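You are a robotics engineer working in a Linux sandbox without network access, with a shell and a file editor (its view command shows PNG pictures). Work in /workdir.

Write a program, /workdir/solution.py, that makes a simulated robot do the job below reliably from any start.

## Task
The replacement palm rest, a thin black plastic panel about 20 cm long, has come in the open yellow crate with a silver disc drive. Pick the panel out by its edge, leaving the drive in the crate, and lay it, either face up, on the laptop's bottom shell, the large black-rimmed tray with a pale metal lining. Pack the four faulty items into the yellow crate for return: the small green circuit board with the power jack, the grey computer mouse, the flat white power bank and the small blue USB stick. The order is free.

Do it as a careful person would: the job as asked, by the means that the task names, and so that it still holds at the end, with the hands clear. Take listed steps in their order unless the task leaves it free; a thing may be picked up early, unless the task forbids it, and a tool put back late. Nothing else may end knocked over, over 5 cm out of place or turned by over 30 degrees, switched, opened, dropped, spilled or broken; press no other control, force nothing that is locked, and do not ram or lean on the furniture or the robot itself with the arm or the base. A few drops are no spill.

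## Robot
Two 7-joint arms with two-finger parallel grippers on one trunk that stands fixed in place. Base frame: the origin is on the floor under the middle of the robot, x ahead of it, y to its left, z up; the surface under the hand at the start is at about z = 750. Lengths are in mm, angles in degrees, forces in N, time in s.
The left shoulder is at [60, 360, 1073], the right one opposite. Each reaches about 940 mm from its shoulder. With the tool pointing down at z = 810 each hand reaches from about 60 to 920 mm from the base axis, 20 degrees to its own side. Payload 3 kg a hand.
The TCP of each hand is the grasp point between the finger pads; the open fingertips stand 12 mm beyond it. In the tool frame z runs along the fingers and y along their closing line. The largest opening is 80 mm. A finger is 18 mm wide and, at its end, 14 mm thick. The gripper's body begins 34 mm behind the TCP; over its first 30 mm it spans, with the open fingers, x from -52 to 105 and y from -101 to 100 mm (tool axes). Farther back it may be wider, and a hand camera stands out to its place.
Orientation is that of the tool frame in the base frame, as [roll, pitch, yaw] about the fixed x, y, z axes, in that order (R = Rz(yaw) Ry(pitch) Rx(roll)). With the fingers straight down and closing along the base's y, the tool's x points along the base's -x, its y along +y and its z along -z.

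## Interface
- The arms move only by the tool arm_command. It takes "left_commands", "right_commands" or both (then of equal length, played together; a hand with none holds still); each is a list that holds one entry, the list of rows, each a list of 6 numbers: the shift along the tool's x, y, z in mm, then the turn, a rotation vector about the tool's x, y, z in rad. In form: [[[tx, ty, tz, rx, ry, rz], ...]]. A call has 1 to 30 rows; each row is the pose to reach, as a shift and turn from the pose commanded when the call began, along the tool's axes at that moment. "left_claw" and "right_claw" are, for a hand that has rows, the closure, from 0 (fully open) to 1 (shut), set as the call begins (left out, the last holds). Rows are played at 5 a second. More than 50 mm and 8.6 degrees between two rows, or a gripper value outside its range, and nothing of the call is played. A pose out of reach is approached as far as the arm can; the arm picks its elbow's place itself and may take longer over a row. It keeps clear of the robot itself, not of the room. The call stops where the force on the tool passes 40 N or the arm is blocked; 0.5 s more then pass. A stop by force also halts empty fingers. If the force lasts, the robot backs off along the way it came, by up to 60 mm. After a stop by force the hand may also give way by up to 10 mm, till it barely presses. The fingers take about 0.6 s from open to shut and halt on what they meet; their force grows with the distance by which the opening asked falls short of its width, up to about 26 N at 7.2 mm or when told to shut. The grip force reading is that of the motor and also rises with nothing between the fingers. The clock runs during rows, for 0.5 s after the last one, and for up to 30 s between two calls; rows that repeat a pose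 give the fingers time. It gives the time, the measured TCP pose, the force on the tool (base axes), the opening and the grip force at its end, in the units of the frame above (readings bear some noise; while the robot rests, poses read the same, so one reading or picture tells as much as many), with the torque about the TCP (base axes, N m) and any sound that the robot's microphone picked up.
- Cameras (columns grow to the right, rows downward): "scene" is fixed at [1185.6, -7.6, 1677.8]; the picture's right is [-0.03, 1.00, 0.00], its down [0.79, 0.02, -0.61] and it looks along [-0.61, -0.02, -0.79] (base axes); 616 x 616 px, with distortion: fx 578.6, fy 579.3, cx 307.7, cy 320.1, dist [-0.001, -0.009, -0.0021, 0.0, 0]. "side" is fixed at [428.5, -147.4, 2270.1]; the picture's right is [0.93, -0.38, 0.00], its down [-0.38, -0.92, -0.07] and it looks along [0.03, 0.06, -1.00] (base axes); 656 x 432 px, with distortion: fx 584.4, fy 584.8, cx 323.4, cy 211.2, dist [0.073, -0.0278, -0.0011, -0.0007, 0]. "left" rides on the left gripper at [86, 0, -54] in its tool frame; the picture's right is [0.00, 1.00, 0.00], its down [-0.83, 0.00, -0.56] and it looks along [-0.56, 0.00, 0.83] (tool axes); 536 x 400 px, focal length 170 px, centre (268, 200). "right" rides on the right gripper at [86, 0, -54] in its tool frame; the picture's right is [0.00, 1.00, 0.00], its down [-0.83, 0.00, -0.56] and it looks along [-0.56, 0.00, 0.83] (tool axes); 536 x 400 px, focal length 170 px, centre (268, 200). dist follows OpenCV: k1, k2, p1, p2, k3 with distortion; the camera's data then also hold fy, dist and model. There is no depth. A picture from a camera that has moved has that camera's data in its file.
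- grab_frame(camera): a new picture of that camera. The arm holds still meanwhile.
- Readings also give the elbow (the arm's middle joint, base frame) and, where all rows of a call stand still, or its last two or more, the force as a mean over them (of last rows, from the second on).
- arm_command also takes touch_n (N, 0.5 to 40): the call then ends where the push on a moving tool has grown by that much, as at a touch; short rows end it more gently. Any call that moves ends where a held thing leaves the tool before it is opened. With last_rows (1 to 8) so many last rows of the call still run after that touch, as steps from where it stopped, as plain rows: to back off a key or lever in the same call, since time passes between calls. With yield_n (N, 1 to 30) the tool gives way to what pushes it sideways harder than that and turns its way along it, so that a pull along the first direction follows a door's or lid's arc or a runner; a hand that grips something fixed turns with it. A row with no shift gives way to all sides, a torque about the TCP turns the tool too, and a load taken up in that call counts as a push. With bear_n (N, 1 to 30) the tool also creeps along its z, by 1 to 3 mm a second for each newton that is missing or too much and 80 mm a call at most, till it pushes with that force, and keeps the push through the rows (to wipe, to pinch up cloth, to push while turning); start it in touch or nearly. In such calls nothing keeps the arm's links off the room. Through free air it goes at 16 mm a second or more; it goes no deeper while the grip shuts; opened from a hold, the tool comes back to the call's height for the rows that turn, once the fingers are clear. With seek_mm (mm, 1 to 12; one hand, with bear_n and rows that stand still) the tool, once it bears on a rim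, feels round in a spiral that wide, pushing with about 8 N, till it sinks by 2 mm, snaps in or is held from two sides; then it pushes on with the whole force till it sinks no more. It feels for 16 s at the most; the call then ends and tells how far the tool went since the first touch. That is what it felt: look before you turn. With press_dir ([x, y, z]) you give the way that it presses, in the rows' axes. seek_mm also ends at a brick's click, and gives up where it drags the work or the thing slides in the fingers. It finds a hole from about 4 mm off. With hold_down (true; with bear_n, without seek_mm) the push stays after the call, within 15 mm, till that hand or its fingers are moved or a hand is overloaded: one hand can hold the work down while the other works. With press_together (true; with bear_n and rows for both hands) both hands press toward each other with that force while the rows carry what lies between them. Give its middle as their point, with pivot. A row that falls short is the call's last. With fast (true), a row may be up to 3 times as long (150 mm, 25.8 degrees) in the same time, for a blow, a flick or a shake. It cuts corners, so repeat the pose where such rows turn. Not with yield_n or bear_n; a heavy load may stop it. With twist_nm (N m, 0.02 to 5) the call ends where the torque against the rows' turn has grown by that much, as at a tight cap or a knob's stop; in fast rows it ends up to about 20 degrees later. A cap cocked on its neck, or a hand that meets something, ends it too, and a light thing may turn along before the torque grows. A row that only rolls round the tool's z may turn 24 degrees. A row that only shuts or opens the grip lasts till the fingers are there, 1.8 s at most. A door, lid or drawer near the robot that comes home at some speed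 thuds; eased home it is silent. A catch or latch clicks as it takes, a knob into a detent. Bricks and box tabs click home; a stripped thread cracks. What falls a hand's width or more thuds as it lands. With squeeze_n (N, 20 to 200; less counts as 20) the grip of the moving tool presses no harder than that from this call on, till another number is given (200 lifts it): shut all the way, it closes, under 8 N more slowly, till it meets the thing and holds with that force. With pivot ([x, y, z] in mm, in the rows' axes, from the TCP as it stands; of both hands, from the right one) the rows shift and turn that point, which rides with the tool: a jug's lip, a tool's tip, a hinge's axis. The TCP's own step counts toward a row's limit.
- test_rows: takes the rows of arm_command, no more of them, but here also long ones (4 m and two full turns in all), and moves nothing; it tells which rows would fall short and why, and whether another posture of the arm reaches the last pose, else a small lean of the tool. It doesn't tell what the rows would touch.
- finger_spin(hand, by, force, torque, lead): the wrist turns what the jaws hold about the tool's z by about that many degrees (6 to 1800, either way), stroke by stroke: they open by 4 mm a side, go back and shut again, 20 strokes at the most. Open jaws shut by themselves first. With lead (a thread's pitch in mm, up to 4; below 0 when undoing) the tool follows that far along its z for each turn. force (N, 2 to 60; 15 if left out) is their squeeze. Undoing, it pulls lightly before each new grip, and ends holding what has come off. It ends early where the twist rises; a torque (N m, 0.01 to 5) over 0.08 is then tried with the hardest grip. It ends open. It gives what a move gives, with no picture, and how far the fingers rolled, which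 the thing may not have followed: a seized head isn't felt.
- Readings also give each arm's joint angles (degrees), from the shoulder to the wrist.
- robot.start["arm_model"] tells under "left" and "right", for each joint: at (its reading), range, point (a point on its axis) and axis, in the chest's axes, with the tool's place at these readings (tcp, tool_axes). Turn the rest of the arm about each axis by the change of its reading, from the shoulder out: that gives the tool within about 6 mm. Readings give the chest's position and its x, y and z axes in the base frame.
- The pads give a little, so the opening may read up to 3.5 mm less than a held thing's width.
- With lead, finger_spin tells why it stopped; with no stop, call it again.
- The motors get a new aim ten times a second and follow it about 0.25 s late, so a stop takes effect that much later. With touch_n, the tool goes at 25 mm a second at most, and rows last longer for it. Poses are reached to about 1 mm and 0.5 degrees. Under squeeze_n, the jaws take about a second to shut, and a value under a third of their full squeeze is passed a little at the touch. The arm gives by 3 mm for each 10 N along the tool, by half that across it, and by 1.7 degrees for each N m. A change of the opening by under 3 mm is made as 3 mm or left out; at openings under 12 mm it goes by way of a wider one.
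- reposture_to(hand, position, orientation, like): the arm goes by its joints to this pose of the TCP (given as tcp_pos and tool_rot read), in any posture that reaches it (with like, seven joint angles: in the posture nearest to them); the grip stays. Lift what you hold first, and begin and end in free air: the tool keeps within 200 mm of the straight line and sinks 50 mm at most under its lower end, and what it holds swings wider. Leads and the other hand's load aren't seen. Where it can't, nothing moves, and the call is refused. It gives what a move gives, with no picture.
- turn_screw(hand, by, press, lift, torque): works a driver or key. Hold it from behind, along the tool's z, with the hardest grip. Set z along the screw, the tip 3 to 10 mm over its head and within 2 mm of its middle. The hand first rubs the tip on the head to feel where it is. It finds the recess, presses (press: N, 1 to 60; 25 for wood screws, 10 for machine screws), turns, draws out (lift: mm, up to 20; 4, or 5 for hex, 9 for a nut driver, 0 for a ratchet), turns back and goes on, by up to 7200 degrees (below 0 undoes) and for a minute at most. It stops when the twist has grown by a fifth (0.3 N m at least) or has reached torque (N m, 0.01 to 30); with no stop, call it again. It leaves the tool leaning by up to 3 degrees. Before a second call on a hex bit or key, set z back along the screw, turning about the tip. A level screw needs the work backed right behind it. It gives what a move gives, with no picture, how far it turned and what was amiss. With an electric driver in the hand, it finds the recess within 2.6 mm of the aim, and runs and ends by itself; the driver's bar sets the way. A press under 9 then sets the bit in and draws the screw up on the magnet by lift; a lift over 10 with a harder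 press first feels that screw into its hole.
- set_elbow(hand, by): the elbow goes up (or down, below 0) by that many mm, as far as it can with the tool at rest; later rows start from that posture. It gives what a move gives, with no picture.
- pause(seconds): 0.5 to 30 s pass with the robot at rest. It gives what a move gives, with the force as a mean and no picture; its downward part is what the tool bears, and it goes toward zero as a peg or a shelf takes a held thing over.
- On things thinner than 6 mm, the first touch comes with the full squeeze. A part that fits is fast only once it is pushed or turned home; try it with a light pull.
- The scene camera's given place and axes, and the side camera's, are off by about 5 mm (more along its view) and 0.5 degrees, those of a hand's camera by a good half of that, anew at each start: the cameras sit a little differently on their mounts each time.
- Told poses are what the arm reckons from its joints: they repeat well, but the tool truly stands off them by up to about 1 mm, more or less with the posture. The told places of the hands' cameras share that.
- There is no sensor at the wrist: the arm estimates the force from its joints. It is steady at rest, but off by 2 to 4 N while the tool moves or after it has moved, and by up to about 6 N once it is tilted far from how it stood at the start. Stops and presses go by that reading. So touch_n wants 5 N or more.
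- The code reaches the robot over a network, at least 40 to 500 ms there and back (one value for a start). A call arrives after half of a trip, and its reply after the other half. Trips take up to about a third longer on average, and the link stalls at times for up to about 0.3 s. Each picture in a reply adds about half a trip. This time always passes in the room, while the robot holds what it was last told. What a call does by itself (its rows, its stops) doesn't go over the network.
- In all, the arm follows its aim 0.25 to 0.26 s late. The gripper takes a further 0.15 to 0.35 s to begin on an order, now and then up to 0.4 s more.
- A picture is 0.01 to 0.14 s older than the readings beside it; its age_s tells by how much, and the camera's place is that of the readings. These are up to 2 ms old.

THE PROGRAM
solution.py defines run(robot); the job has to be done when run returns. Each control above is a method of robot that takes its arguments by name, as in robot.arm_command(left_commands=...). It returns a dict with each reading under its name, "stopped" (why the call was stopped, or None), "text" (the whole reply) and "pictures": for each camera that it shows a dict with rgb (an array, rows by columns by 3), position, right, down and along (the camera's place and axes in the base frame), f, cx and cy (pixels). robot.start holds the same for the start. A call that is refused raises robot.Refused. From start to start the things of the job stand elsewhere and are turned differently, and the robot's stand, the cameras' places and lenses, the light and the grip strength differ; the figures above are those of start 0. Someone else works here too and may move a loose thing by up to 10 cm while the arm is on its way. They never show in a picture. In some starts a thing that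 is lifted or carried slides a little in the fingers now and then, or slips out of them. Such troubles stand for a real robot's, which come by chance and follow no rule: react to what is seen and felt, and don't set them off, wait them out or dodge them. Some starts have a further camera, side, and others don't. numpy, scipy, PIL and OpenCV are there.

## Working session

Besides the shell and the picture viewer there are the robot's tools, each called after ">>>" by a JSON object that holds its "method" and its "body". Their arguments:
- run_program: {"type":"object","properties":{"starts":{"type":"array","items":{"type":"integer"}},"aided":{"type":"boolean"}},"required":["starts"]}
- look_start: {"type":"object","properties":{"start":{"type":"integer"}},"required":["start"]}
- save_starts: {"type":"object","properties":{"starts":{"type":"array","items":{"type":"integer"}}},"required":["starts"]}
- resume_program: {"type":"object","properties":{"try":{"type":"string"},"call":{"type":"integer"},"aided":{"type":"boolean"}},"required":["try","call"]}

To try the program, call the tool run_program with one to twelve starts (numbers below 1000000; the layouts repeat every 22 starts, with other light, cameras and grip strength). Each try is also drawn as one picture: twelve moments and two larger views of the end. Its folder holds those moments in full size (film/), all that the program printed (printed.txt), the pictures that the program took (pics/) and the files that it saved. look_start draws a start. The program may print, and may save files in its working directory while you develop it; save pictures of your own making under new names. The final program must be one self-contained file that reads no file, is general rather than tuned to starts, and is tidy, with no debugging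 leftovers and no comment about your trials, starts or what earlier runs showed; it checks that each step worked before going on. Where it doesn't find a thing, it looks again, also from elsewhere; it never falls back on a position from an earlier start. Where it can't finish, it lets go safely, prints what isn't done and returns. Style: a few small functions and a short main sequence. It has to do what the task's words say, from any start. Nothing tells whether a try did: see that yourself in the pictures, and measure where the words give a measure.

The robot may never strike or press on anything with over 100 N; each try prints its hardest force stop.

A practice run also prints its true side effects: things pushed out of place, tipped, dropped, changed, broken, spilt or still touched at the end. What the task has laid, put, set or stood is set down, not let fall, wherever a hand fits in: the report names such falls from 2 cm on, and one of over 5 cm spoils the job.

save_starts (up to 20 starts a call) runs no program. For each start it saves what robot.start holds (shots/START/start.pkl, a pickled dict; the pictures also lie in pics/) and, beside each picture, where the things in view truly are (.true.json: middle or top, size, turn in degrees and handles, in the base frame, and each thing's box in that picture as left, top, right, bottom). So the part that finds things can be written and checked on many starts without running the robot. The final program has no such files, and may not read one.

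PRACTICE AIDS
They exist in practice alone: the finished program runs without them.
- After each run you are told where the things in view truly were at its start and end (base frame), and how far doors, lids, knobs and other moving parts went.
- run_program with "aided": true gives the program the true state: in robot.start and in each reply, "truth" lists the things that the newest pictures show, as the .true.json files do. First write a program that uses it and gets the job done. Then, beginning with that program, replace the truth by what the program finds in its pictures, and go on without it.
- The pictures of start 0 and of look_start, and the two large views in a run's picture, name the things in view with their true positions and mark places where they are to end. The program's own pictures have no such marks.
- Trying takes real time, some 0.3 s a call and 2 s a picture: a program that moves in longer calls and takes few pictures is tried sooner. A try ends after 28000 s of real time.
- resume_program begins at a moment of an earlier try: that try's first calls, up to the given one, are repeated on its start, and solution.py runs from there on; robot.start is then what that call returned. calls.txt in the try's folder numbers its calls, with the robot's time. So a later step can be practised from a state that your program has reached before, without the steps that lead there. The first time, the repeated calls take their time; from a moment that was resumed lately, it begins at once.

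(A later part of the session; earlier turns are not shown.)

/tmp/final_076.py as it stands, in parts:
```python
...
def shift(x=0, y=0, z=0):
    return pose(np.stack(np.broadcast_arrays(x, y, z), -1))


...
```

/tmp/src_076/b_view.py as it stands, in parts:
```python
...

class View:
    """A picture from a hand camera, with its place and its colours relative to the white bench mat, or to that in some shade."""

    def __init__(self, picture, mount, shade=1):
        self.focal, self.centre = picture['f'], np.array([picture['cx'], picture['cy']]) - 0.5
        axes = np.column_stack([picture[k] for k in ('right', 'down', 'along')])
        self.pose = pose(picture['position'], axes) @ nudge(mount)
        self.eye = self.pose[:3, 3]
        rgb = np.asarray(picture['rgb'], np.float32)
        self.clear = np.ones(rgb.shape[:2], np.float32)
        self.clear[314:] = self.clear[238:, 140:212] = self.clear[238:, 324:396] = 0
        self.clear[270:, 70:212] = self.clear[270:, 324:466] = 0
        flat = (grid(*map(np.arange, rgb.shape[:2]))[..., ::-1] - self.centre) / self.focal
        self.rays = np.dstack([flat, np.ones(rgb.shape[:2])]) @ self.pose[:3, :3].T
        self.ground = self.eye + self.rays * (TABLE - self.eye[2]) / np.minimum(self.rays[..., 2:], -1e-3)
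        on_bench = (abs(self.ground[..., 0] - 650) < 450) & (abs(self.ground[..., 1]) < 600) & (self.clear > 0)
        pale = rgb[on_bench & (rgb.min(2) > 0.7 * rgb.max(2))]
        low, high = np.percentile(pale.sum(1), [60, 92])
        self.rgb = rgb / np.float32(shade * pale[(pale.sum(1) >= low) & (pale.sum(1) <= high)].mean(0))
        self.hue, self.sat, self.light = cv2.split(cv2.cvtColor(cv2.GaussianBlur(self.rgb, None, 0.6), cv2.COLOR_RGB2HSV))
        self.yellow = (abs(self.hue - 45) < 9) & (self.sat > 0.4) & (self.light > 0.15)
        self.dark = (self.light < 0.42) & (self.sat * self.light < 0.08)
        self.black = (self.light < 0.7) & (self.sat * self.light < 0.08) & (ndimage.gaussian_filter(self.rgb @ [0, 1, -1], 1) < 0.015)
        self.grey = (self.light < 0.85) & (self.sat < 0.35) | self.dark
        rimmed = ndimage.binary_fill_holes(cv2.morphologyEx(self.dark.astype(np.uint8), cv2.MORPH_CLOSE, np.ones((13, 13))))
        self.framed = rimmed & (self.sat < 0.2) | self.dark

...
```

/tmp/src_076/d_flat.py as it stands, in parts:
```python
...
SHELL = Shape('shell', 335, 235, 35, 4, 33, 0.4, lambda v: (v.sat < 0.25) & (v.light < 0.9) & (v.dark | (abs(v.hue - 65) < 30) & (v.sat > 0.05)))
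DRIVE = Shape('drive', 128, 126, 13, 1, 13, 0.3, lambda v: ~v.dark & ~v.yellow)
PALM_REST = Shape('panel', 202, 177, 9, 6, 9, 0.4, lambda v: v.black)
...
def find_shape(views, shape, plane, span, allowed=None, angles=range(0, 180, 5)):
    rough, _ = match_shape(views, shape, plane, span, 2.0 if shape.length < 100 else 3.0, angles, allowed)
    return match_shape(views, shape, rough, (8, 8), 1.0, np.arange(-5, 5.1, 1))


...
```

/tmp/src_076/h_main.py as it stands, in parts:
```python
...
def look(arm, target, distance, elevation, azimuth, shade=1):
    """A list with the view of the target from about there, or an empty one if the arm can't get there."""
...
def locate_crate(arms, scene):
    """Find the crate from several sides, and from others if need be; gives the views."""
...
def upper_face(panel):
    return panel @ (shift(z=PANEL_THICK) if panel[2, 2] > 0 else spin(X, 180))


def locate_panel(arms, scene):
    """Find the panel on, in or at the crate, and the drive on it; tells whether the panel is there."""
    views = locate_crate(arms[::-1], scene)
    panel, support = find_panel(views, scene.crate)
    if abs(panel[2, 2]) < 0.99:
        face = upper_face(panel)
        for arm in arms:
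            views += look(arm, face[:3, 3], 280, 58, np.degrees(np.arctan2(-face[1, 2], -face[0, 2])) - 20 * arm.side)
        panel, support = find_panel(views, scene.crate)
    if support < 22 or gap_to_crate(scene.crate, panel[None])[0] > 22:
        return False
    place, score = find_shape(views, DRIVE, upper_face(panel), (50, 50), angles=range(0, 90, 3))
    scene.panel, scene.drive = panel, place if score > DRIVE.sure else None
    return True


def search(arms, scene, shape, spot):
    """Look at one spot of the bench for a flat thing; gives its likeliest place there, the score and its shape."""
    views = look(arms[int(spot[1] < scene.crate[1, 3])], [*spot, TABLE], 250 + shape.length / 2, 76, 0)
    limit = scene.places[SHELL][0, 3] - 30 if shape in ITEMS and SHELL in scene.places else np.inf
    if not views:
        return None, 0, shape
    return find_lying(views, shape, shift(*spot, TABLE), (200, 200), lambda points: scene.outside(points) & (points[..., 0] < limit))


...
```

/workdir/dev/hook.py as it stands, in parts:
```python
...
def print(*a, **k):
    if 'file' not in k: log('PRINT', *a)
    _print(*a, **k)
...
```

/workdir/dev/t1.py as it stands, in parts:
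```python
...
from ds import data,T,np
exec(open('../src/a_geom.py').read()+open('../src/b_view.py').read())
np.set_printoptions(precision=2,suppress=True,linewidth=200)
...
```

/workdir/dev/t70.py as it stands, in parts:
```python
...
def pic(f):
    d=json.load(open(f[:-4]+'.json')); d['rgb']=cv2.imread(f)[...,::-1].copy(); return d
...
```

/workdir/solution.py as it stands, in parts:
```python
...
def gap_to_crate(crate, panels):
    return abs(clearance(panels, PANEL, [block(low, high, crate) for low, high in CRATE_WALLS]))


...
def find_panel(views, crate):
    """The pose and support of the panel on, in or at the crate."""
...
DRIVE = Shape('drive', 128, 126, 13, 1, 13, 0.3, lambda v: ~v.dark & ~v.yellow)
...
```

```bash
cd /workdir; python3 - <<'E'
import re
p='src/b_view.py'; s=open(p).read()
old=s[s.index("        pale = rgb[on_bench"):s.index("        self.hue, self.sat")]
s=s.replace(old,"        self.rgb = balanced(rgb, on_bench) / np.float32(shade)\n")
s=s.replace('''class View:''','''def balanced(rgb, on_bench):
    """A picture's colours relative to the white bench mat. Overexposed parts tell nothing of its tint, and come out neutral."""
    def bright(pixels):
        low, high = np.percentile(pixels.sum(1), [60, 92])
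        return pixels[(pixels.sum(1) >= low) & (pixels.sum(1) <= high)].mean(0)

    pale = rgb[on_bench & (rgb.min(2) > 0.7 * rgb.max(2))]
    tint = bright(pale[pale.max(1) < 251])
    relative = rgb / (tint * (bright(pale) / tint).max())
    return np.where(rgb > 252, relative.max(2, keepdims=True), relative)


class View:''')
open(p,'w').write(s)
p='src/d_flat.py'; s=open(p).read()
s=s.replace("lambda v: ~v.dark & ~v.yellow)","lambda v: (v.light > 0.25) & ~v.yellow)")
open(p,'w').write(s)
E
./mk src/*.py; cat > dev/t75.py <<'E'
from t70 import *
spec=importlib.util.spec_from_file_location('O','/tmp/final_076.py'); O=importlib.util.module_from_spec(spec); sys.modules['O']=O; spec.loader.exec_module(O)
def go(f):
    p=pic(f); out=[]
    vs=[M.View(p,np.zeros(6)) for M in (O,S)]
    v=vs[0]; c=v.ground[190,268]
    if not(250<c[0]<800 and 950<v.eye[2]<1130): return None
    for name in ('STICK','BOARD','BANK','MOUSE'):
        r=[M.find_shape([w],getattr(M,name),S.shift(*c[:2],750),(130,130),lambda q:q[...,0]<600,angles=range(0,180,10)) for M,w in zip((O,S),vs)]
        sure=getattr(S,name).sure
        if max(x[1] for x in r)>0.7*sure: out.append(f'{name} {r[0][1]/sure:.2f}->{r[1][1]/sure:.2f}'+(' MOVED' if S.norm(r[0][0][:2,3]-r[1][0][:2,3])>3 else ''))
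    return f[5:],out
def clip(f):
    im=cv2.imread(f)[:310]; p=im[(im.min(2)>0.7*im.max(2))&(im.min(2)>110)]
    return (p.max(1)>=253).mean() if len(p) else 0
if __name__=='__main__':
    runs='020_start22 027_start70 033_start159 034_start170 034_start171 034_start175 035_start183 037_start206 046_start242 069_start256 069_start263 076_start272'.split()
    fs=[f for r in runs for f in sorted(glob.glob(f'runs/{r}/pics/*t.png')) if clip(f)>0.2]
    print(len(fs))
    with Pool(2) as p:
        for r in p.imap(go,fs):
            if r and r[1]: print(*r,flush=True)
E
OMP_NUM_THREADS=1 python3 dev/t75.py
```

```text
121
020_start22/pics/009_left.png ['STICK 1.34->1.34', 'BANK 0.70->0.72']
020_start22/pics/095_left.png ['STICK 1.66->1.66', 'BANK 1.10->1.02 MOVED']
020_start22/pics/107_left.png ['STICK 0.99->1.16', 'BOARD 0.75->0.76', 'BANK 0.89->0.90']
020_start22/pics/115_left.png ['STICK 1.72->1.72']
020_start22/pics/118_left.png ['BOARD 2.58->2.58']
020_start22/pics/145_left.png ['BANK 1.25->1.25']
020_start22/pics/163_left.png ['STICK 1.71->1.71', 'BOARD 2.09->2.11', 'BANK 1.14->1.29']
027_start70/pics/130_left.png ['STICK 1.77->1.77']
027_start70/pics/194_left.png ['STICK 1.41->1.41', 'BANK 1.27->1.27']
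033_start159/pics/108_left.png ['STICK 1.75->1.75', 'BANK 0.70->0.70']
034_start170/pics/138_left.png ['STICK 1.75->1.74', 'BANK 1.32->1.33']
034_start170/pics/184_left.png ['BANK 1.30->1.30']
034_start171/pics/099_left.png ['STICK 0.90->0.90']
034_start171/pics/109_left.png ['STICK 1.70->1.70']
034_start171/pics/128_left.png ['STICK 1.53->1.52', 'BOARD 1.12->1.17']
034_start171/pics/148_left.png ['STICK 1.55->1.55', 'BOARD 1.43->1.44']
034_start175/pics/133_left.png ['BANK 1.42->1.42']
035_start183/pics/091_left.png ['STICK 1.64->1.64', 'BOARD 2.57->2.57']
037_start206/pics/142_left.png ['STICK 1.78->1.78', 'BOARD 1.41->1.41', 'BANK 0.73->0.74']
069_start256/pics/007_left.png ['BANK 0.72->0.74']
069_start256/pics/135_left.png ['STICK 0.99->1.06', 'BOARD 1.97->2.09']
069_start256/pics/168_left.png ['STICK 0.98->1.04', 'BANK 0.57->1.24 MOVED']
069_start256/pics/193_left.png ['STICK 0.92->0.92', 'MOUSE 0.48->0.78']
069_start263/pics/094_left.png ['STICK 1.69->1.68']
069_start263/pics/112_left.png ['STICK 1.72->1.71']
069_start263/pics/114_left.png ['BOARD 2.64->2.64', 'BANK 0.87->0.87']
069_start263/pics/125_left.png ['STICK 1.18->1.20', 'BOARD 1.45->1.45']
069_start263/pics/133_left.png ['BOARD 1.67->1.70']
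069_start263/pics/135_left.png ['BANK 1.42->1.42']
069_start263/pics/151_left.png ['BANK 1.42->1.42']
069_start263/pics/174_left.png ['BOARD 1.86->1.96', 'BANK 0.65->1.27']
076_start272/pics/086_right.png ['BANK 0.71->0.71']
076_start272/pics/103_right.png ['STICK 1.08->1.07', 'MOUSE 0.01->0.83 MOVED']
076_start272/pics/160_right.png ['MOUSE 0.00->2.45 MOVED']
076_start272/pics/162_right.png ['MOUSE 0.00->1.62 MOVED']
076_start272/pics/164_right.png ['BOARD 1.37->1.51', 'BANK 0.74->1.04 MOVED']
076_start272/pics/169_right.png ['MOUSE 0.00->2.39 MOVED']
076_start272/pics/173_right.png ['MOUSE 0.00->2.39 MOVED']
076_start272/pics/204_right.png ['MOUSE 0.00->2.36 MOVED']
076_start272/pics/206_right.png ['BOARD 1.37->1.53', 'BANK 0.78->1.23 MOVED']
076_start272/pics/217_right.png ['MOUSE 0.00->1.70 MOVED']
076_start272/pics/227_right.png ['BANK 0.80->0.81']
076_start272/pics/229_right.png ['MOUSE 0.00->2.33 MOVED']
076_start272/pics/255_right.png ['BOARD 1.38->1.54', 'BANK 0.26->0.82 MOVED']
076_start272/pics/264_right.png ['BANK 0.76->0.77']
076_start272/pics/266_right.png ['MOUSE 0.00->1.50 MOVED']
076_start272/pics/274_right.png ['BANK 0.79->0.79']
076_start272/pics/276_right.png ['MOUSE 0.00->2.28 MOVED']
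076_start272/pics/302_right.png ['BOARD 1.23->1.49 MOVED', 'BANK 0.49->1.24 MOVED']
076_start272/pics/312_right.png ['BANK 0.83->0.82']
076_start272/pics/314_right.png ['MOUSE 2.32->2.32']
076_start272/pics/328_right.png ['MOUSE 0.00->2.34 MOVED']
076_start272/pics/331_right.png ['MOUSE 0.00->1.52 MOVED']
076_start272/pics/333_right.png ['BOARD 1.33->1.51', 'BANK 0.19->0.98 MOVED']
076_start272/pics/335_right.png ['BANK 0.73->0.73']
076_start272/pics/337_right.png ['MOUSE 0.00->2.27 MOVED']
076_start272/pics/339_right.png ['BANK 0.22->0.77 MOVED']
076_start272/pics/369_right.png ['BOARD 1.20->1.24', 'BANK 1.04->1.16']
076_start272/pics/371_right.png ['MOUSE 0.01->2.33 MOVED']
076_start272/pics/381_right.png ['MOUSE 2.28->2.39']
076_start272/pics/389_right.png ['BOARD 1.33->1.37']
076_start272/pics/397_right.png ['STICK 0.72->0.94', 'BOARD 1.10->1.29', 'BANK 0.25->0.70 MOVED', 'MOUSE 0.01->1.39 MOVED']
076_start272/pics/399_right.png ['BOARD 1.48->1.48']
```

```bash
cd /workdir; cat src/a_geom.py src/e_arm.py
```

```text
"""Lay the palm rest on the laptop shell and pack the four faulty items into the crate.

Lengths are in mm and angles in degrees, in the robot's base frame unless stated otherwise.
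A pose is a 4 x 4 matrix; the geometry works on single poses and on arrays of them alike.
"""
import contextlib
import functools
import itertools
from dataclasses import dataclass, field, replace

import cv2
import numpy as np
from numpy.linalg import inv, norm
from scipy import ndimage
from scipy.spatial.transform import Rotation

X, Y, Z = np.eye(3)
TABLE = 750.0


class Setback(Exception):
    """A step did not work."""


class NoWay(Setback):
    """Neither arm can do a step as things stand."""


class Slip(Setback):
    """A thing has left the fingers."""


# ---------------------------------------------------------------- geometry

def unit(v):
    return v / norm(v, axis=-1, keepdims=True)


def grid(*axes):
    return np.stack(np.meshgrid(*axes, indexing='ij'), -1).astype(float)


def combinations(*axes):
    """All combinations of the given values, as one array for each of them."""
    return grid(*axes).reshape(-1, len(axes)).T


def turn(axis, angle):
    vectors = np.radians(angle)[..., None] * axis
    return Rotation.from_rotvec(vectors.reshape(-1, 3)).as_matrix().reshape(*vectors.shape, 3)


def pose(position=(0, 0, 0), axes=np.eye(3)):
    T = np.zeros((*np.broadcast_shapes(np.shape(position)[:-1], np.shape(axes)[:-2]), 4, 4))
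    T[..., :3, :3], T[..., :3, 3], T[..., 3, 3] = axes, position, 1
    return T


def shift(x=0, y=0, z=0):
    return pose(np.stack(np.broadcast_arrays(x, y, z), -1))


def spin(axis, angle):
    return pose(axes=turn(axis, angle))


def raised(T, height):
    """The pose moved straight up to that height, unless it is there already."""
    return shift(z=np.maximum(height - T[..., 2, 3], 0)) @ T


def apply(T, points):
    points = np.asarray(points, float)
    return points @ T[..., :3, :3].swapaxes(-1, -2) + (T[:3, 3] if T.ndim == 2 else T[..., None, :3, 3])


def nudge(step):
    """The pose of a shift and a rotation vector, six numbers in mm and degrees."""
    return pose(step[..., :3], turn(step[..., 3:], 1))


def offset(A, B):
    """The shift and rotation vector that lead from A to B, in A's axes."""
    D = inv(A) @ B
    turns = Rotation.from_matrix(D[..., :3, :3].reshape(-1, 3, 3)).as_rotvec(degrees=True)
    return np.concatenate([D[..., :3, 3], turns.reshape(D.shape[:-2] + (3,))], -1)


def blend(A, B, count):
    """That many even steps from A to B, along a new axis."""
    return A[..., None, :, :] @ nudge(offset(A, B)[..., None, :] * np.arange(1, count + 1)[:, None] / count)


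def path_through(keys, step, angle):
    """The poses on the way through the key poses, at most step mm and angle degrees apart; each leg may have its own angle."""
    legs = [keys[0][None]]
    for A, B, most in zip(keys, keys[1:], np.broadcast_to(angle, len(keys) - 1)):
        legs.append(blend(A, B, int(max(norm(offset(A, B).reshape(2, 3), axis=1) / [step, most])) + 1))
    return np.concatenate(legs)


def block(low, high, frame=np.eye(4)):
    """A solid between two corners in a frame: the pose of its middle, and its half sizes."""
    return frame @ pose(np.add(low, high) / 2), abs(np.subtract(high, low)) / 2


def clearance(poses, parts, solids):
    """For each pose of a body made of blocks along its axes, its least gap to the solids (by separating axes)."""
    middles, halves = np.array([T[:3, 3] for T, _ in parts]), np.array([half for _, half in parts])
    back, least = inv(poses), np.full(poses.shape[:-2], 50.0)
    for T, half in solids:
        beyond = abs(apply(inv(T), poses[..., :3, 3])) - half
        near = norm(beyond.clip(0), axis=-1) < norm(abs(middles) + halves, axis=1).max() + least
        local = back[near] @ T
        sides = local[:, :3, :3].swapaxes(1, 2)
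        crossed = np.cross(np.eye(3)[:, None], sides[:, None]).reshape(-1, 9, 3)
        axes = unit(np.concatenate([0 * sides + np.eye(3), sides, crossed], 1) + 1e-9)
        gaps = abs(axes @ (local[:, :3, 3:] - middles.T)) - abs(axes) @ halves.T - abs(axes @ local[:, :3, :3]) @ half[:, None]
        least[near] = np.minimum(least[near], gaps.max(1).min(1))
    return least

# ---------------------------------------------------------------- the arms

DOWN = spin(Y, 180)  # fingers down, closing along y, the camera toward -x
BENCH = block([-400, -1500, 600], [1500, 1500, TABLE])
LINK = [block([-55] * 3, [55] * 3)]
CLEAR, HOVER, HIGH, WRIST_REACH = 920, 980, 1120, 685


def hand(opening):
    """The gripper, its camera and the wrist as blocks in the tool's frame."""
    parts = [block([-22, -102, -60], [22, 102, -34]), block([-31, -102, -100], [31, 102, -50]), block([-45, -45, -290], [45, 45, -105]),
             block([-52, -20, -87], [0, 20, -45]), block([75, -20, -100], [110, 20, -50]),
             block([0, -15, -105], [52, 15, -83]), block([52, -15, -105], [75, 15, -75])]
    for side in (-1, 1):
        parts += [block([-9, side * opening / 2, -8], [9, side * (opening / 2 + 15), 12]),
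                  block([-10, side * (opening / 2 + 4), -34], [10, side * (opening / 2 + 27), -8])]
    return parts


class Chain:
    """The kinematics of one arm."""

    def __init__(self, start, name):
        model, chest = start['arm_model'][name], pose(start['chest position'], np.transpose(start['chest axes']))
        self.zero, (self.low, self.high) = np.array(model['at']), np.transpose(model['range'])
        self.points, self.axes = apply(chest, model['point']), unit(model['axis'] @ chest[:3, :3].T)
        self.tool = chest @ pose(model['tcp'], np.transpose(model['tool_axes']))
        self.side = side = np.sign(self.points[0, 1])
        self.robot = [block([-220, -30, 700], [-160, 40, 2000]), block([-20, -side * 290, 700], [130, -side * 430, 1000]),
                      block([-40, -side * 250, 1000], [160, -side * 470, 1450]), block([160, -side * 450, 1220], [450, -side * 700, 1600])]
        self.pedestal = block([-20, side * 280, 700], [140, side * 440, 1150])

    def forward(self, joints):
        """The tool's pose, and a point on each joint's axis and that axis."""
        links = pose(self.points) @ spin(self.axes, joints - self.zero) @ pose(-self.points)
        for j in range(1, 7):
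            links[..., j, :, :] = links[..., j - 1, :, :] @ links[..., j, :, :]
        points, axes = ((links[..., :3, :3] @ vectors[..., None])[..., 0] for vectors in (self.points, self.axes))
        return links[..., 6, :, :] @ self.tool, points + links[..., :3, 3], axes

    def lift(self, joints, rise):
        """The shift that takes the hand up by that much, and as far toward the shoulder as the arm's reach then demands."""
        points, rise = self.forward(joints)[1], np.maximum(rise, 0)
        arm = points[4] - points[1]
        beyond = (norm(arm[:2]) - np.sqrt(WRIST_REACH ** 2 - (arm[2] + rise) ** 2)).clip(0)
        return pose(np.multiply.outer(rise, Z) - np.multiply.outer(beyond, unit(arm * [1, 1, 0])))

    def step(self, joints, target, pull=0):
        """The least change of the joints toward a pose, with a pull away from their limits where the pose leaves it free."""
        tool, points, axes = self.forward(joints)
        turns = np.cross(tool[..., :3, :3], target[..., :3, :3], axis=-2).sum(-1) / 2
        error = np.degrees(np.concatenate([(target - tool)[..., :3, 3] / 300, turns], -1))[..., None]
        slopes = np.concatenate([np.cross(axes, tool[..., None, :3, 3] - points) / 300, axes], -1)
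        jacobian = slopes.swapaxes(-1, -2)
        drift = -pull * ((2 * joints - self.high - self.low) / (self.high - self.low))[..., None] ** 3
        change = drift + slopes @ np.linalg.solve(jacobian @ slopes + 1e-3 * np.eye(6), error - jacobian @ drift)
        return np.clip(joints + change[..., 0].clip(-30, 30), self.low, self.high)

    def postures(self, targets):
        """For each pose, several attempts at joint angles that reach it."""
        joints = self.zero + np.random.default_rng(0).uniform(-1, 1, (12, 7)) * [50, 30, 50, 15, 130, 60, 150]
        joints = joints.clip(self.low, self.high)
        for target in np.moveaxis(blend(self.forward(joints)[0], targets[:, None], 14), 2, 0):
            joints = self.step(joints + 0 * target[..., 0, :1], target, 8)
        return self.step(self.step(joints, targets[:, None]), targets[:, None])

    def strain(self, joints, paths, solids):
        """How awkward it is to follow each path from its joint angles, infinite if it can't be done; and the last angles."""
        track = []
        for target in paths.swapaxes(0, 1):
            joints = self.step(self.step(joints, target), target)
            track.append(joints)
        track = np.stack(track, 1)
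        tools, points, axes = self.forward(track)
        margin = np.minimum(track - self.low - [0, 0, 0, 15, 0, 42, 0], self.high - track).min((1, 2))
        able = (margin > 8) & (abs(tools - paths)[..., :3, :].max((1, 2, 3)) < 1)
        elbow, wrist, bulge = points[able, ::2, 3], points[able, ::2, 4], -70 * self.side * axes[able, ::2, 5]
        forearm = 0.75 * wrist + 0.25 * elbow
        links = pose(np.stack([wrist, wrist + bulge, forearm, forearm + bulge, 0.5 * (wrist + elbow), elbow], -2))
        room = np.full(len(paths), -1.0)
        room[able] = np.minimum.reduce([clearance(links, LINK, solids + self.robot).min((1, 2)),
                                        clearance(links[:, :, 0], LINK, [self.pedestal]).min(1),
                                        clearance(tools[able, ::2], hand(80), self.robot + [self.pedestal]).min(1)])
        travel = abs(np.diff(track, axis=1)).max(2)
        cost = 0.5 * (28 - margin).clip(0) + 0.3 * (50 - room) + 0.02 * travel.sum(1) + (travel - 14).clip(0).sum(1)
        cost += 0.03 * (1250 - points[:, :, 3, 2].min(1)).clip(0) + 0.2 * (abs(track[..., 2]).max(1) - 60).clip(0)
        return np.where(room > 10, cost, np.inf), joints


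class Arm:
    """One arm of the robot, with its gripper and its camera."""

    def __init__(self, robot, name):
        self.robot, self.name, self.state = robot, name, robot.start
        self.chain, self.mount = Chain(robot.start, name), np.zeros(6)
        self.side, self.other, self.way_back, self.claw, self.doubt = self.chain.side, None, None, 80, 0

    def reading(self, key):
        return np.array(self.state[f'{self.name}_{key}'])

    @property
    def pose(self):
        return pose(self.reading('tcp_pos'), Rotation.from_euler('xyz', self.reading('tool_rot'), degrees=True).as_matrix())

    @property
    def width(self):
        return float(self.reading('gripper_width'))

    def command(self, poses, claw=None, **options):
        if claw is not None:
            self.claw, options[f'{self.name}_claw'] = claw, 1 - claw / 80
        rows = offset(self.pose, poses) * np.repeat([1, np.radians(1)], 3)
        self.state = self.robot.arm_command(**{f'{self.name}_commands': [rows.tolist()]}, **options)

    def follow(self, keys, step=35, angle=7, **options):
        """Move through the poses; it is a setback to be stopped or to fall short."""
        path = path_through([self.pose, *keys], step, angle)[1:]
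        for poses in np.array_split(path, 1 + len(path) // 25):
            self.command(poses, **options)
            if self.state['stopped']:
                kind = Slip if 'left the tool' in self.state['stopped'] else Setback
                raise kind(f"the {self.name} arm was stopped: {self.state['stopped']}")
            if np.any(abs(offset(self.pose, poses[-1])) > [8, 8, 8, 4, 4, 4]):
                raise Setback(f'the {self.name} arm fell short')

    def nearest(self, path):
        return norm(offset(path, self.pose), axis=1).argmin()

    def feel(self, keys):
        """Move gently through the poses; tells whether the hand touched something, twice in one place."""
        path, stops = path_through([self.pose, *keys], 8, 3), []
        while len(stops) < 2 or len(stops) < 6 and norm(offset(*stops[-2:])) > 2.5:
            try:
                self.follow(path[min(self.nearest(path) + 1, len(path) - 1):], 12, 5, touch_n=6)
                return False
            except Setback:
                if 'as was asked' not in (self.state['stopped'] or ''):
                    raise
                stops.append(self.pose)
        return True

    def grip(self, opening):
        """Open or shut the fingers to that width; gives the width that they come to."""
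        self.command(np.array([self.pose] * 6), claw=opening)
        return self.width

    def lifted(self, height):
        return self.chain.lift(self.reading('joint angles'), height - self.pose[2, 3]) @ self.pose

    def ratings(self, paths, solids):
        """For each path: the cost of the arm's best way to it and along it, and the posture to take, if it needs a new one."""
        count, joints = len(paths), self.reading('joint angles')
        top = self.lifted(paths[:, 0, 2, 3])
        ways = np.concatenate([blend(self.pose, top, 8), blend(top, paths[:, 0], 24)], 1)
        detour, arrivals = self.chain.strain(np.tile(joints, (count, 1)), ways, [])
        postures = np.concatenate([arrivals[:, None], self.chain.postures(paths[:, 0])], 1)
        cost = np.c_[0.3 * detour, 8 + 0.03 * abs(postures[:, 1:] - joints).max(2)]
        able = np.isfinite(cost) & (abs(self.chain.forward(postures)[0] - paths[:, :1]).max((2, 3)) < 1)
        cost[~able] = np.inf
        cost[able] += self.chain.strain(postures[able], paths[np.nonzero(able)[0]], solids)[0]
        return [(row.min(), options[row.argmin()] if row.argmin() else None) for row, options in zip(cost, postures)]

    def travel(self, target, posture):
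        """Go high over the bench to a pose: straight, or by way of a new posture."""
        high = target if posture is None else self.chain.lift(posture, max(70, HIGH - target[2, 3])) @ target
        if high[2, 3] > self.pose[2, 3] + 3:
            self.follow([self.lifted(high[2, 3])])
        if posture is not None:
            angles = Rotation.from_matrix(high[:3, :3]).as_euler('xyz', degrees=True)
            try:
                self.state = self.robot.reposture_to(hand=self.name, position=high[:3, 3].tolist(), orientation=angles.tolist(), like=posture.tolist())
            except self.robot.Refused as refusal:
                raise Setback(f'the {self.name} arm has no way: {refusal}')
        self.follow([target])

    def park(self):
        rest = shift(330, self.side * 570, 1240) @ DOWN
        if norm(offset(self.pose, rest)) > 10:
            self.travel(rest, self.ratings(rest[None, None], [])[0][1])

    def let_go(self):
        """Set down whatever the hand holds, back along its way or else straight below, and draw the hand clear."""
        holding = self.claw < 80 and self.grip(self.claw) > self.claw + 4
        if holding:
            back = [shift(z=TABLE + 15 - self.pose[2, 3]) @ self.pose] if self.way_back is None else self.way_back[self.nearest(self.way_back):]
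            with contextlib.suppress(Setback):
                self.follow([self.pose, *back[:-1]], 25)
                self.feel(back[-1:])
            self.grip(min(self.width + 16, 80))
        if holding or self.pose[2, 3] < CLEAR:
            self.follow([self.pose @ shift(z=-15), raised(self.pose @ shift(z=-15), CLEAR)], 20)
        if self.claw < 80:
            self.grip(80)

    def picture(self):
        return self.robot.grab_frame(camera=self.name)['pictures'][self.name]

    def view(self, shade=1):
        return View(self.picture(), self.mount, shade)


def evened(paths):
    """Paths of different lengths as one array, each held at its end."""
    length = max(map(len, paths))
    return np.array([path[np.arange(length).clip(0, len(path) - 1)] for path in paths])


def best_ways(arms, paths, costs, solids, sequel=None):
    """The paths that one of the arms can follow, as (cost, number of the path, arm), the best first;
    sequel gives the cost of what that arm then has to do."""
    ways, order = [], [n for n in np.argsort(costs) if np.isfinite(costs[n])]
    while order and not (ways and ways[0][0] < costs[order[0]] + 8):
        batch, order = order[:24], order[24:]
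        for arm in arms:
            ratings = arm.ratings(evened([paths[n] for n in batch]), solids)
            ways += [(costs[n] + cost + (sequel(arm, n) if sequel else 0), n, arm) for n, (cost, _) in zip(batch, ratings) if np.isfinite(cost)]
        ways = sorted((way for way in ways if np.isfinite(way[0])), key=lambda way: way[0])
    return ways


def approach(arms, paths, costs, solids, sequel=None):
    """Bring an arm to the beginning of the best path that it can follow; gives the arm and the number of the path."""
    costs = costs + arms[0].doubt * np.random.default_rng(arms[0].doubt).random(len(costs))
    for _, n, arm in best_ways(arms, paths, costs, solids, sequel)[:6]:
        arm.other.park()
        try:
            arm.travel(paths[n][0], arm.ratings(paths[n][None], solids)[0][1])
            if np.isfinite(arm.chain.strain(arm.reading('joint angles')[None], paths[n][None], solids)[0][0]):
                return arm, n
        except Setback:
            if arm.state['stopped']:
                raise
    raise NoWay('no arm can get there')


def viewpoints(target, distance, elevation, azimuth):
    """Tool poses whose camera looks at the target from that distance, that far down and in that direction."""
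    aim = pose(target) @ spin(Z, azimuth) @ spin(Y, np.asarray(elevation) - 56.0) @ DOWN
    return aim @ pose(-distance * np.array([-0.56, 0, 0.83]) - [86, 0, -54])


def aim(arm, target, distance, elevation, azimuth):
    """Point the arm's camera at the target, as nearly in the given way as the arm can."""
    more, aside = combinations([0, -10, 8, -20, -28], [0, -20, 20, -45, 45])
    poses = raised(viewpoints(target, distance, elevation + more, azimuth + aside), 990)
    approach([arm], poses[:, None], 0.6 * abs(more) + 0.4 * abs(aside), [BENCH])
```

```bash
cd /workdir; python3 - <<'E'
p='src/b_view.py'; s=open(p).read()
s=s.replace("tint = bright(pale[pale.max(1) < 251])","tint = bright(pale[pale.max(1) <= max(250, np.percentile(pale.max(1), 5))])")
open(p,'w').write(s)
p='src/h_main.py'; s=open(p).read()
old=s[s.index("def locate_panel("):s.index("def search(")]
new='''def face_views(arms, panel, aside):
    """Views of the panel's upper face, one from either side."""
    face = upper_face(panel)
    azimuth = np.degrees(np.arctan2(-face[1, 2], -face[0, 2]))
    return [view for arm in arms for view in look(arm, face[:3, 3], 280, 58, azimuth - aside * arm.side)]


def drive_on(views, panel):
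    place, score = find_shape(views, DRIVE, upper_face(panel), (50, 50), angles=range(0, 90, 3))
    return place if score > DRIVE.sure else None


def locate_panel(arms, scene):
    """Find the panel on, in or at the crate, and the drive on it; tells whether the panel is there."""
    views = locate_crate(arms[::-1], scene)
    panel, support = find_panel(views, scene.crate)
    if abs(panel[2, 2]) < 0.99:
        views += face_views(arms, panel, 20)
        panel, support = find_panel(views, scene.crate)
    if support < 22 or gap_to_crate(scene.crate, panel[None])[0] > 22:
        return False
    scene.panel, scene.drive = panel, drive_on(views, panel)
    if scene.drive is None and DRIVE not in scene.places and not scene.panel_taken:
        scene.drive = drive_on(face_views(arms, panel, 45) or views, panel)
    return True


'''
open(p,'w').write(s.replace(old,new))
E
./mk src/*.py; python3 -m pyflakes solution.py 2>/dev/null; python3 -c "import ast;ast.parse(open('solution.py').read())"
```

```text
(no output)
```

>>> {"method": "run_program", "body": {"starts": [279,272,258,261,265,274], "aided": true}}

```text
start 279: the program ran to its end; ended at 447 s after 198 calls; force stops 0; side effects: usb stick was let fall 2 cm into its place; picture: runs/077_start279/film.png
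truly, at the start (base frame, mm): palm rest middle [332.0, -98.0, 832.0], turned 179.0 degrees; laptop bottom shell middle [731.0, -67.0, 775.0], turned 90.0 degrees; power bank middle [334.0, 444.0, 757.0], turned -39.0 degrees; parts bin middle [435.0, -191.0, 812.0], turned 179.0 degrees; power jack board middle [356.0, 270.0, 757.0], turned 132.0 degrees; computer mouse middle [442.0, -394.0, 769.0], turned -55.0 degrees; usb stick middle [478.0, 86.0, 754.0], turned -5.0 degrees; tweezers leg middle [552.0, 203.0, 754.0], turned to -0.0 degrees (shut 0.0, open 6.0); tweezers middle [558.0, 206.0, 754.0], turned 90.0 degrees; steel parts dish middle [630.0, 250.0, 759.0], turned 86.0 degrees; small plastic cup middle [600.0, 430.0, 772.0], turned 90.0 degrees; modem card middle [778.0, 215.0, 754.0], turned 78.0 degrees; laptop speaker middle [783.0, 174.0, 756.0], turned 105.0 degrees; soldering iron cord middle [732.0, -327.0, 777.0]
truly, at the end (base frame, mm): palm rest middle [729.0, -70.0, 786.0], turned -88.0 degrees; laptop bottom shell middle [731.0, -67.0, 775.0], turned 90.0 degrees; power bank middle [439.0, -192.0, 791.0], turned -92.0 degrees; parts bin middle [439.0, -191.0, 812.0], turned 178.0 degrees; power jack board middle [479.0, -137.0, 767.0], turned -2.0 degrees; computer mouse middle [436.0, -190.0, 817.0], turned 81.0 degrees; usb stick middle [460.0, -129.0, 758.0], turned 178.0 degrees
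truly, parts that move: tweezers leg turns from 0 (shut) to 6 (open) degrees: -0 at the start, -0 to -0 on the way, -0 at the end; multimeter dial turns from 0 (shut) to 120 (open) degrees: 0 at the start, 0 to 0 on the way, 0 at the end; bit case lid turns from 0 (shut) to 180 (open) degrees: 180 at the start, 180 to 180 on the way, 180 at the end; disc drive tray slides from 0 (shut) to 95 (open) mm: 0 at the start, 0 to 0 on the way, 0 at the end; bench socket switch turns from -14 (shut) to 14 (open) degrees: -14 at the start, -14 to -14 on the way, -14 at the end; fan rotor turns from 0 (shut) to 360 (open) degrees: 0 at the start, 0 to 0 on the way, 0 at the end; disc drive eject button slides from 0 (shut) to 2 (open) mm: -0 at the start, -0 to -0 on the way, -0 at the end
The drive is not seen lying in the crate; it is left where it is.
Setback: the left arm was stopped: stopped in row 8 (left hand): the held thing left the tool; the commanded pose is now the measured one

start 272: the program ran to its end; ended at 321 s after 143 calls; force stops 0; side effects: none; picture: runs/077_start272/film.png
truly, at the start (base frame, mm): palm rest middle [360.0, -50.0, 881.0], turned -180.0 degrees; laptop bottom shell middle [731.0, -17.0, 775.0], turned 90.0 degrees; power bank middle [468.0, 434.0, 758.0], turned -91.0 degrees; parts bin middle [400.0, -120.0, 812.0], turned 43.0 degrees; power jack board middle [387.0, 208.0, 757.0], turned 31.0 degrees; computer mouse middle [457.0, -330.0, 769.0], turned -86.0 degrees; usb stick middle [320.0, 95.0, 754.0], turned -139.0 degrees; disc drive middle [356.0, -58.0, 890.0], turned -173.0 degrees; disc drive tray middle [352.0, -69.0, 889.0], slid to 0.0 (shut 0.0, open 95.0); soldering iron cord middle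 [732.0, -277.0, 777.0]; tweezers middle [558.0, 256.0, 754.0], turned 90.0 degrees; tweezers leg middle [552.0, 253.0, 754.0], turned to -0.0 degrees (shut 0.0, open 6.0); steel parts dish middle [630.0, 300.0, 759.0], turned 86.0 degrees; laptop display middle [746.0, -31.0, 758.0], turned 90.0 degrees; display hinge rail middle [791.0, -215.0, 754.0], turned 177.0 degrees; soldering iron plug middle [615.0, -470.0, 807.0], turned 90.0 degrees
truly, at the end (base frame, mm): palm rest middle [735.0, -26.0, 786.0], turned -87.0 degrees; laptop bottom shell middle [731.0, -17.0, 775.0], turned 90.0 degrees; power bank middle [401.0, -118.0, 783.0], turned 133.0 degrees; parts bin middle [403.0, -119.0, 812.0], turned 43.0 degrees; power jack board middle [413.0, -180.0, 778.0], turned 42.0 degrees; computer mouse middle [405.0, -112.0, 809.0], turned -42.0 degrees; usb stick middle [428.0, -195.0, 771.0], turned -137.0 degrees
truly, parts that move: disc drive tray slides from 0 (shut) to 95 (open) mm: 0 at the start, 0 to 0 on the way, 0 at the end; tweezers leg turns from 0 (shut) to 6 (open) degrees: -0 at the start, -0 to -0 on the way, -0 at the end; bit case lid turns from 0 (shut) to 180 (open) degrees: 180 at the start, 180 to 180 on the way, 180 at the end; bench socket switch turns from -14 (shut) to 14 (open) degrees: -14 at the start, -14 to -14 on the way, -14 at the end; fan rotor turns from 0 (shut) to 360 (open) degrees: 0 at the start, 0 to 0 on the way, 0 at the end; multimeter dial turns from 0 (shut) to 120 (open) degrees: 0 at the start, 0 to 0 on the way, 0 at the end; disc drive eject button slides from 0 (shut) to 2 (open) mm: -0 at the start, -0 to -0 on the way, -0 at the end

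start 258: the program ran to its end; ended at 504 s after 212 calls; force stops 0; side effects: disc drive was pushed out of place; picture: runs/077_start258/film.png
truly, at the start (base frame, mm): palm rest middle [395.0, -44.0, 832.0], turned -167.0 degrees; laptop bottom shell middle [781.0, -17.0, 775.0], turned 90.0 degrees; power bank middle [360.0, 326.0, 758.0], turned 168.0 degrees; parts bin middle [490.0, 7.0, 812.0], turned 13.0 degrees; power jack board middle [339.0, 133.0, 757.0], turned 98.0 degrees; computer mouse middle [543.0, -450.0, 769.0], turned -105.0 degrees; usb stick middle [464.0, 383.0, 754.0], turned 28.0 degrees; tweezers leg middle [602.0, 253.0, 754.0], turned to -0.0 degrees (shut 0.0, open 6.0); steel parts dish middle [680.0, 300.0, 759.0], turned 86.0 degrees; tweezers middle [608.0, 256.0, 754.0], turned 90.0 degrees; small plastic cup middle [650.0, 480.0, 772.0], turned 90.0 degrees; disc drive middle [359.0, -56.0, 804.0], turned -167.0 degrees; disc drive tray middle [359.0, -67.0, 800.0], slid to 0.0 (shut 0.0, open 95.0); foam swab middle [668.0, 534.0, 753.0], turned 1.0 degrees; modem card middle [828.0, 265.0, 754.0], turned 78.0 degrees; laptop speaker middle [833.0, 224.0, 756.0], turned 105.0 degrees
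truly, at the end (base frame, mm): palm rest middle [780.0, -33.0, 786.0], turned -89.0 degrees; laptop bottom shell middle [781.0, -17.0, 775.0], turned 90.0 degrees; power bank middle [500.0, 11.0, 772.0], turned 104.0 degrees; parts bin middle [501.0, 9.0, 812.0], turned 14.0 degrees; power jack board middle [550.0, -41.0, 770.0], turned -155.0 degrees; computer mouse middle [514.0, 13.0, 797.0], turned -74.0 degrees; usb stick middle [546.0, -45.0, 758.0], turned 15.0 degrees
truly, parts that move: tweezers leg turns from 0 (shut) to 6 (open) degrees: -0 at the start, -0 to -0 on the way, -0 at the end; disc drive tray slides from 0 (shut) to 95 (open) mm: 0 at the start, 0 to 0 on the way, 0 at the end; bit case lid turns from 0 (shut) to 180 (open) degrees: 180 at the start, 180 to 180 on the way, 180 at the end; bench socket switch turns from -14 (shut) to 14 (open) degrees: -14 at the start, -14 to -14 on the way, -14 at the end; fan rotor turns from 0 (shut) to 360 (open) degrees: 0 at the start, 0 to 0 on the way, 0 at the end; multimeter dial turns from 0 (shut) to 120 (open) degrees: 0 at the start, 0 to 0 on the way, 0 at the end; disc drive eject button slides from 0 (shut) to 2 (open) mm: -0 at the start, -0 to -0 on the way, -0 at the end
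The drive is not seen lying in the crate; it is left where it is.
Setback: the power bank has moved

start 261: the program ran to its end; ended at 460 s after 195 calls; force stops 0; side effects: none; picture: runs/077_start261/film.png
truly, at the start (base frame, mm): palm rest middle [499.0, -14.0, 834.0], turned 171.0 degrees; laptop bottom shell middle [881.0, 33.0, 775.0], turned 90.0 degrees; power bank middle [552.0, 419.0, 758.0], turned 74.0 degrees; parts bin middle [597.0, -26.0, 812.0], turned -9.0 degrees; power jack board middle [471.0, 266.0, 757.0], turned -43.0 degrees; computer mouse middle [580.0, -432.0, 769.0], turned 68.0 degrees; usb stick middle [608.0, 219.0, 754.0], turned -31.0 degrees; disc drive middle [477.0, -29.0, 811.0], turned 171.0 degrees; disc drive tray middle [475.0, -39.0, 806.0], slid to 0.0 (shut 0.0, open 95.0); soldering iron plug middle [765.0, -420.0, 807.0], turned 90.0 degrees; soldering iron cord middle [882.0, -227.0, 777.0]
truly, at the end (base frame, mm): palm rest middle [869.0, 35.0, 788.0], turned -89.0 degrees; laptop bottom shell middle [881.0, 33.0, 775.0], turned 90.0 degrees; power bank middle [599.0, -41.0, 777.0], turned -99.0 degrees; parts bin middle [601.0, -27.0, 812.0], turned -9.0 degrees; power jack board middle [600.0, -65.0, 764.0], turned -29.0 degrees; computer mouse middle [606.0, -18.0, 800.0], turned 82.0 degrees; usb stick middle [623.0, -106.0, 758.0], turned -21.0 degrees
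truly, parts that move: disc drive tray slides from 0 (shut) to 95 (open) mm: 0 at the start, 0 to 0 on the way, 0 at the end; tweezers leg turns from 0 (shut) to 6 (open) degrees: -0 at the start, -0 to -0 on the way, -0 at the end; fan rotor turns from 0 (shut) to 360 (open) degrees: 0 at the start, 0 to 0 on the way, 0 at the end; bit case lid turns from 0 (shut) to 180 (open) degrees: 180 at the start, 180 to 180 on the way, 180 at the end; multimeter dial turns from 0 (shut) to 120 (open) degrees: 0 at the start, 0 to 0 on the way, 0 at the end; bench socket switch turns from -14 (shut) to 14 (open) degrees: -14 at the start, -14 to -14 on the way, -14 at the end; disc drive eject button slides from 0 (shut) to 2 (open) mm: -0 at the start, -0 to -0 on the way, -0 at the end; board holder jaw slides from 0 (shut) to 60 (open) mm: -0 at the start, -0 to -0 on the way, -0 at the end
The drive is not seen lying in the crate; it is left where it is.

start 265: the program ran to its end; ended at 446 s after 215 calls; force stops 0; side effects: none; picture: runs/077_start265/film.png
truly, at the start (base frame, mm): palm rest middle [361.0, 10.0, 836.0], turned -170.0 degrees; laptop bottom shell middle [731.0, 33.0, 775.0], turned 90.0 degrees; power bank middle [332.0, 395.0, 758.0], turned 157.0 degrees; parts bin middle [400.0, -101.0, 812.0], turned -71.0 degrees; power jack board middle [350.0, 308.0, 757.0], turned 49.0 degrees; computer mouse middle [328.0, -458.0, 769.0], turned -91.0 degrees; usb stick middle [434.0, 271.0, 754.0], turned -21.0 degrees; soldering iron cord middle [732.0, -227.0, 777.0]; laptop display middle [746.0, 19.0, 758.0], turned 90.0 degrees; display hinge rail middle [791.0, -165.0, 754.0], turned 177.0 degrees; soldering iron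 plug middle [615.0, -420.0, 807.0], turned 90.0 degrees; tweezers middle [558.0, 306.0, 754.0], turned 90.0 degrees; tweezers leg middle [552.0, 303.0, 754.0], turned to -0.0 degrees (shut 0.0, open 6.0); copper braid coil middle [843.0, -183.0, 752.0], turned 90.0 degrees; white aerial wire middle [858.0, -40.0, 762.0]; steel parts dish middle [630.0, 350.0, 759.0], turned 86.0 degrees
truly, at the end (base frame, mm): palm rest middle [731.0, 50.0, 788.0], turned -179.0 degrees; laptop bottom shell middle [731.0, 33.0, 775.0], turned 90.0 degrees; power bank middle [376.0, -108.0, 779.0], turned 19.0 degrees; parts bin middle [400.0, -100.0, 812.0], turned -71.0 degrees; power jack board middle [377.0, -95.0, 761.0], turned 18.0 degrees; computer mouse middle [394.0, -106.0, 806.0], turned -162.0 degrees; usb stick middle [322.0, -107.0, 758.0], turned -102.0 degrees
truly, parts that move: tweezers leg turns from 0 (shut) to 6 (open) degrees: -0 at the start, -0 to -0 on the way, -0 at the end; disc drive tray slides from 0 (shut) to 95 (open) mm: 0 at the start, 0 to 0 on the way, 0 at the end; bit case lid turns from 0 (shut) to 180 (open) degrees: 180 at the start, 180 to 180 on the way, 180 at the end; fan rotor turns from 0 (shut) to 360 (open) degrees: 0 at the start, 0 to 0 on the way, 0 at the end; bench socket switch turns from -14 (shut) to 14 (open) degrees: -14 at the start, -14 to -14 on the way, -14 at the end; disc drive eject button slides from 0 (shut) to 2 (open) mm: -0 at the start, -0 to -0 on the way, -0 at the end; hinge leaf turns from 0 (shut) to 175 (open) degrees: -0 at the start, -0 to -0 on the way, -0 at the end; multimeter dial turns from 0 (shut) to 120 (open) degrees: 0 at the start, 0 to 0 on the way, 0 at the end
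The drive is not seen lying in the crate; it is left where it is.
Setback: the power bank has moved
Setback: the power bank has moved
Setback: the power bank has moved
Setback: the power bank has moved

start 274: the program ran to its end; ended at 345 s after 153 calls; force stops 0; side effects: none; picture: runs/077_start274/film.png
truly, at the start (base frame, mm): palm rest middle [468.0, -41.0, 839.0], turned -164.0 degrees; laptop bottom shell middle [831.0, -17.0, 775.0], turned 90.0 degrees; power bank middle [478.0, 343.0, 758.0], turned 97.0 degrees; parts bin middle [548.0, 52.0, 812.0], turned -178.0 degrees; power jack board middle [403.0, 183.0, 757.0], turned 170.0 degrees; computer mouse middle [469.0, -404.0, 769.0], turned -47.0 degrees; usb stick middle [503.0, 220.0, 754.0], turned 63.0 degrees; disc drive tray middle [397.0, -92.0, 755.0], slid to 0.0 (shut 0.0, open 95.0); disc drive middle [398.0, -80.0, 756.0], turned -162.0 degrees; tweezers leg middle [652.0, 253.0, 754.0], turned to -0.0 degrees (shut 0.0, open 6.0); tweezers middle [658.0, 256.0, 754.0], turned 90.0 degrees; steel parts dish middle [730.0, 300.0, 759.0], turned 86.0 degrees
truly, at the end (base frame, mm): palm rest middle [824.0, -28.0, 786.0], turned -87.0 degrees; laptop bottom shell middle [831.0, -17.0, 775.0], turned 90.0 degrees; power bank middle [554.0, 51.0, 772.0], turned 94.0 degrees; parts bin middle [554.0, 53.0, 812.0], turned -176.0 degrees; power jack board middle [588.0, 108.0, 761.0], turned -176.0 degrees; computer mouse middle [563.0, 49.0, 798.0], turned -91.0 degrees; usb stick middle [525.0, 114.0, 758.0], turned -16.0 degrees
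truly, parts that move: disc drive tray slides from 0 (shut) to 95 (open) mm: 0 at the start, 0 to 0 on the way, 0 at the end; tweezers leg turns from 0 (shut) to 6 (open) degrees: -0 at the start, -0 to -0 on the way, -0 at the end; bit case lid turns from 0 (shut) to 180 (open) degrees: 180 at the start, 180 to 180 on the way, 180 at the end; fan rotor turns from 0 (shut) to 360 (open) degrees: 0 at the start, 0 to 0 on the way, 0 at the end; multimeter dial turns from 0 (shut) to 120 (open) degrees: 0 at the start, 0 to 0 on the way, 0 at the end; bench socket switch turns from -14 (shut) to 14 (open) degrees: -14 at the start, -14 to -14 on the way, -14 at the end
The drive is not seen lying in the crate; it is left where it is.
```

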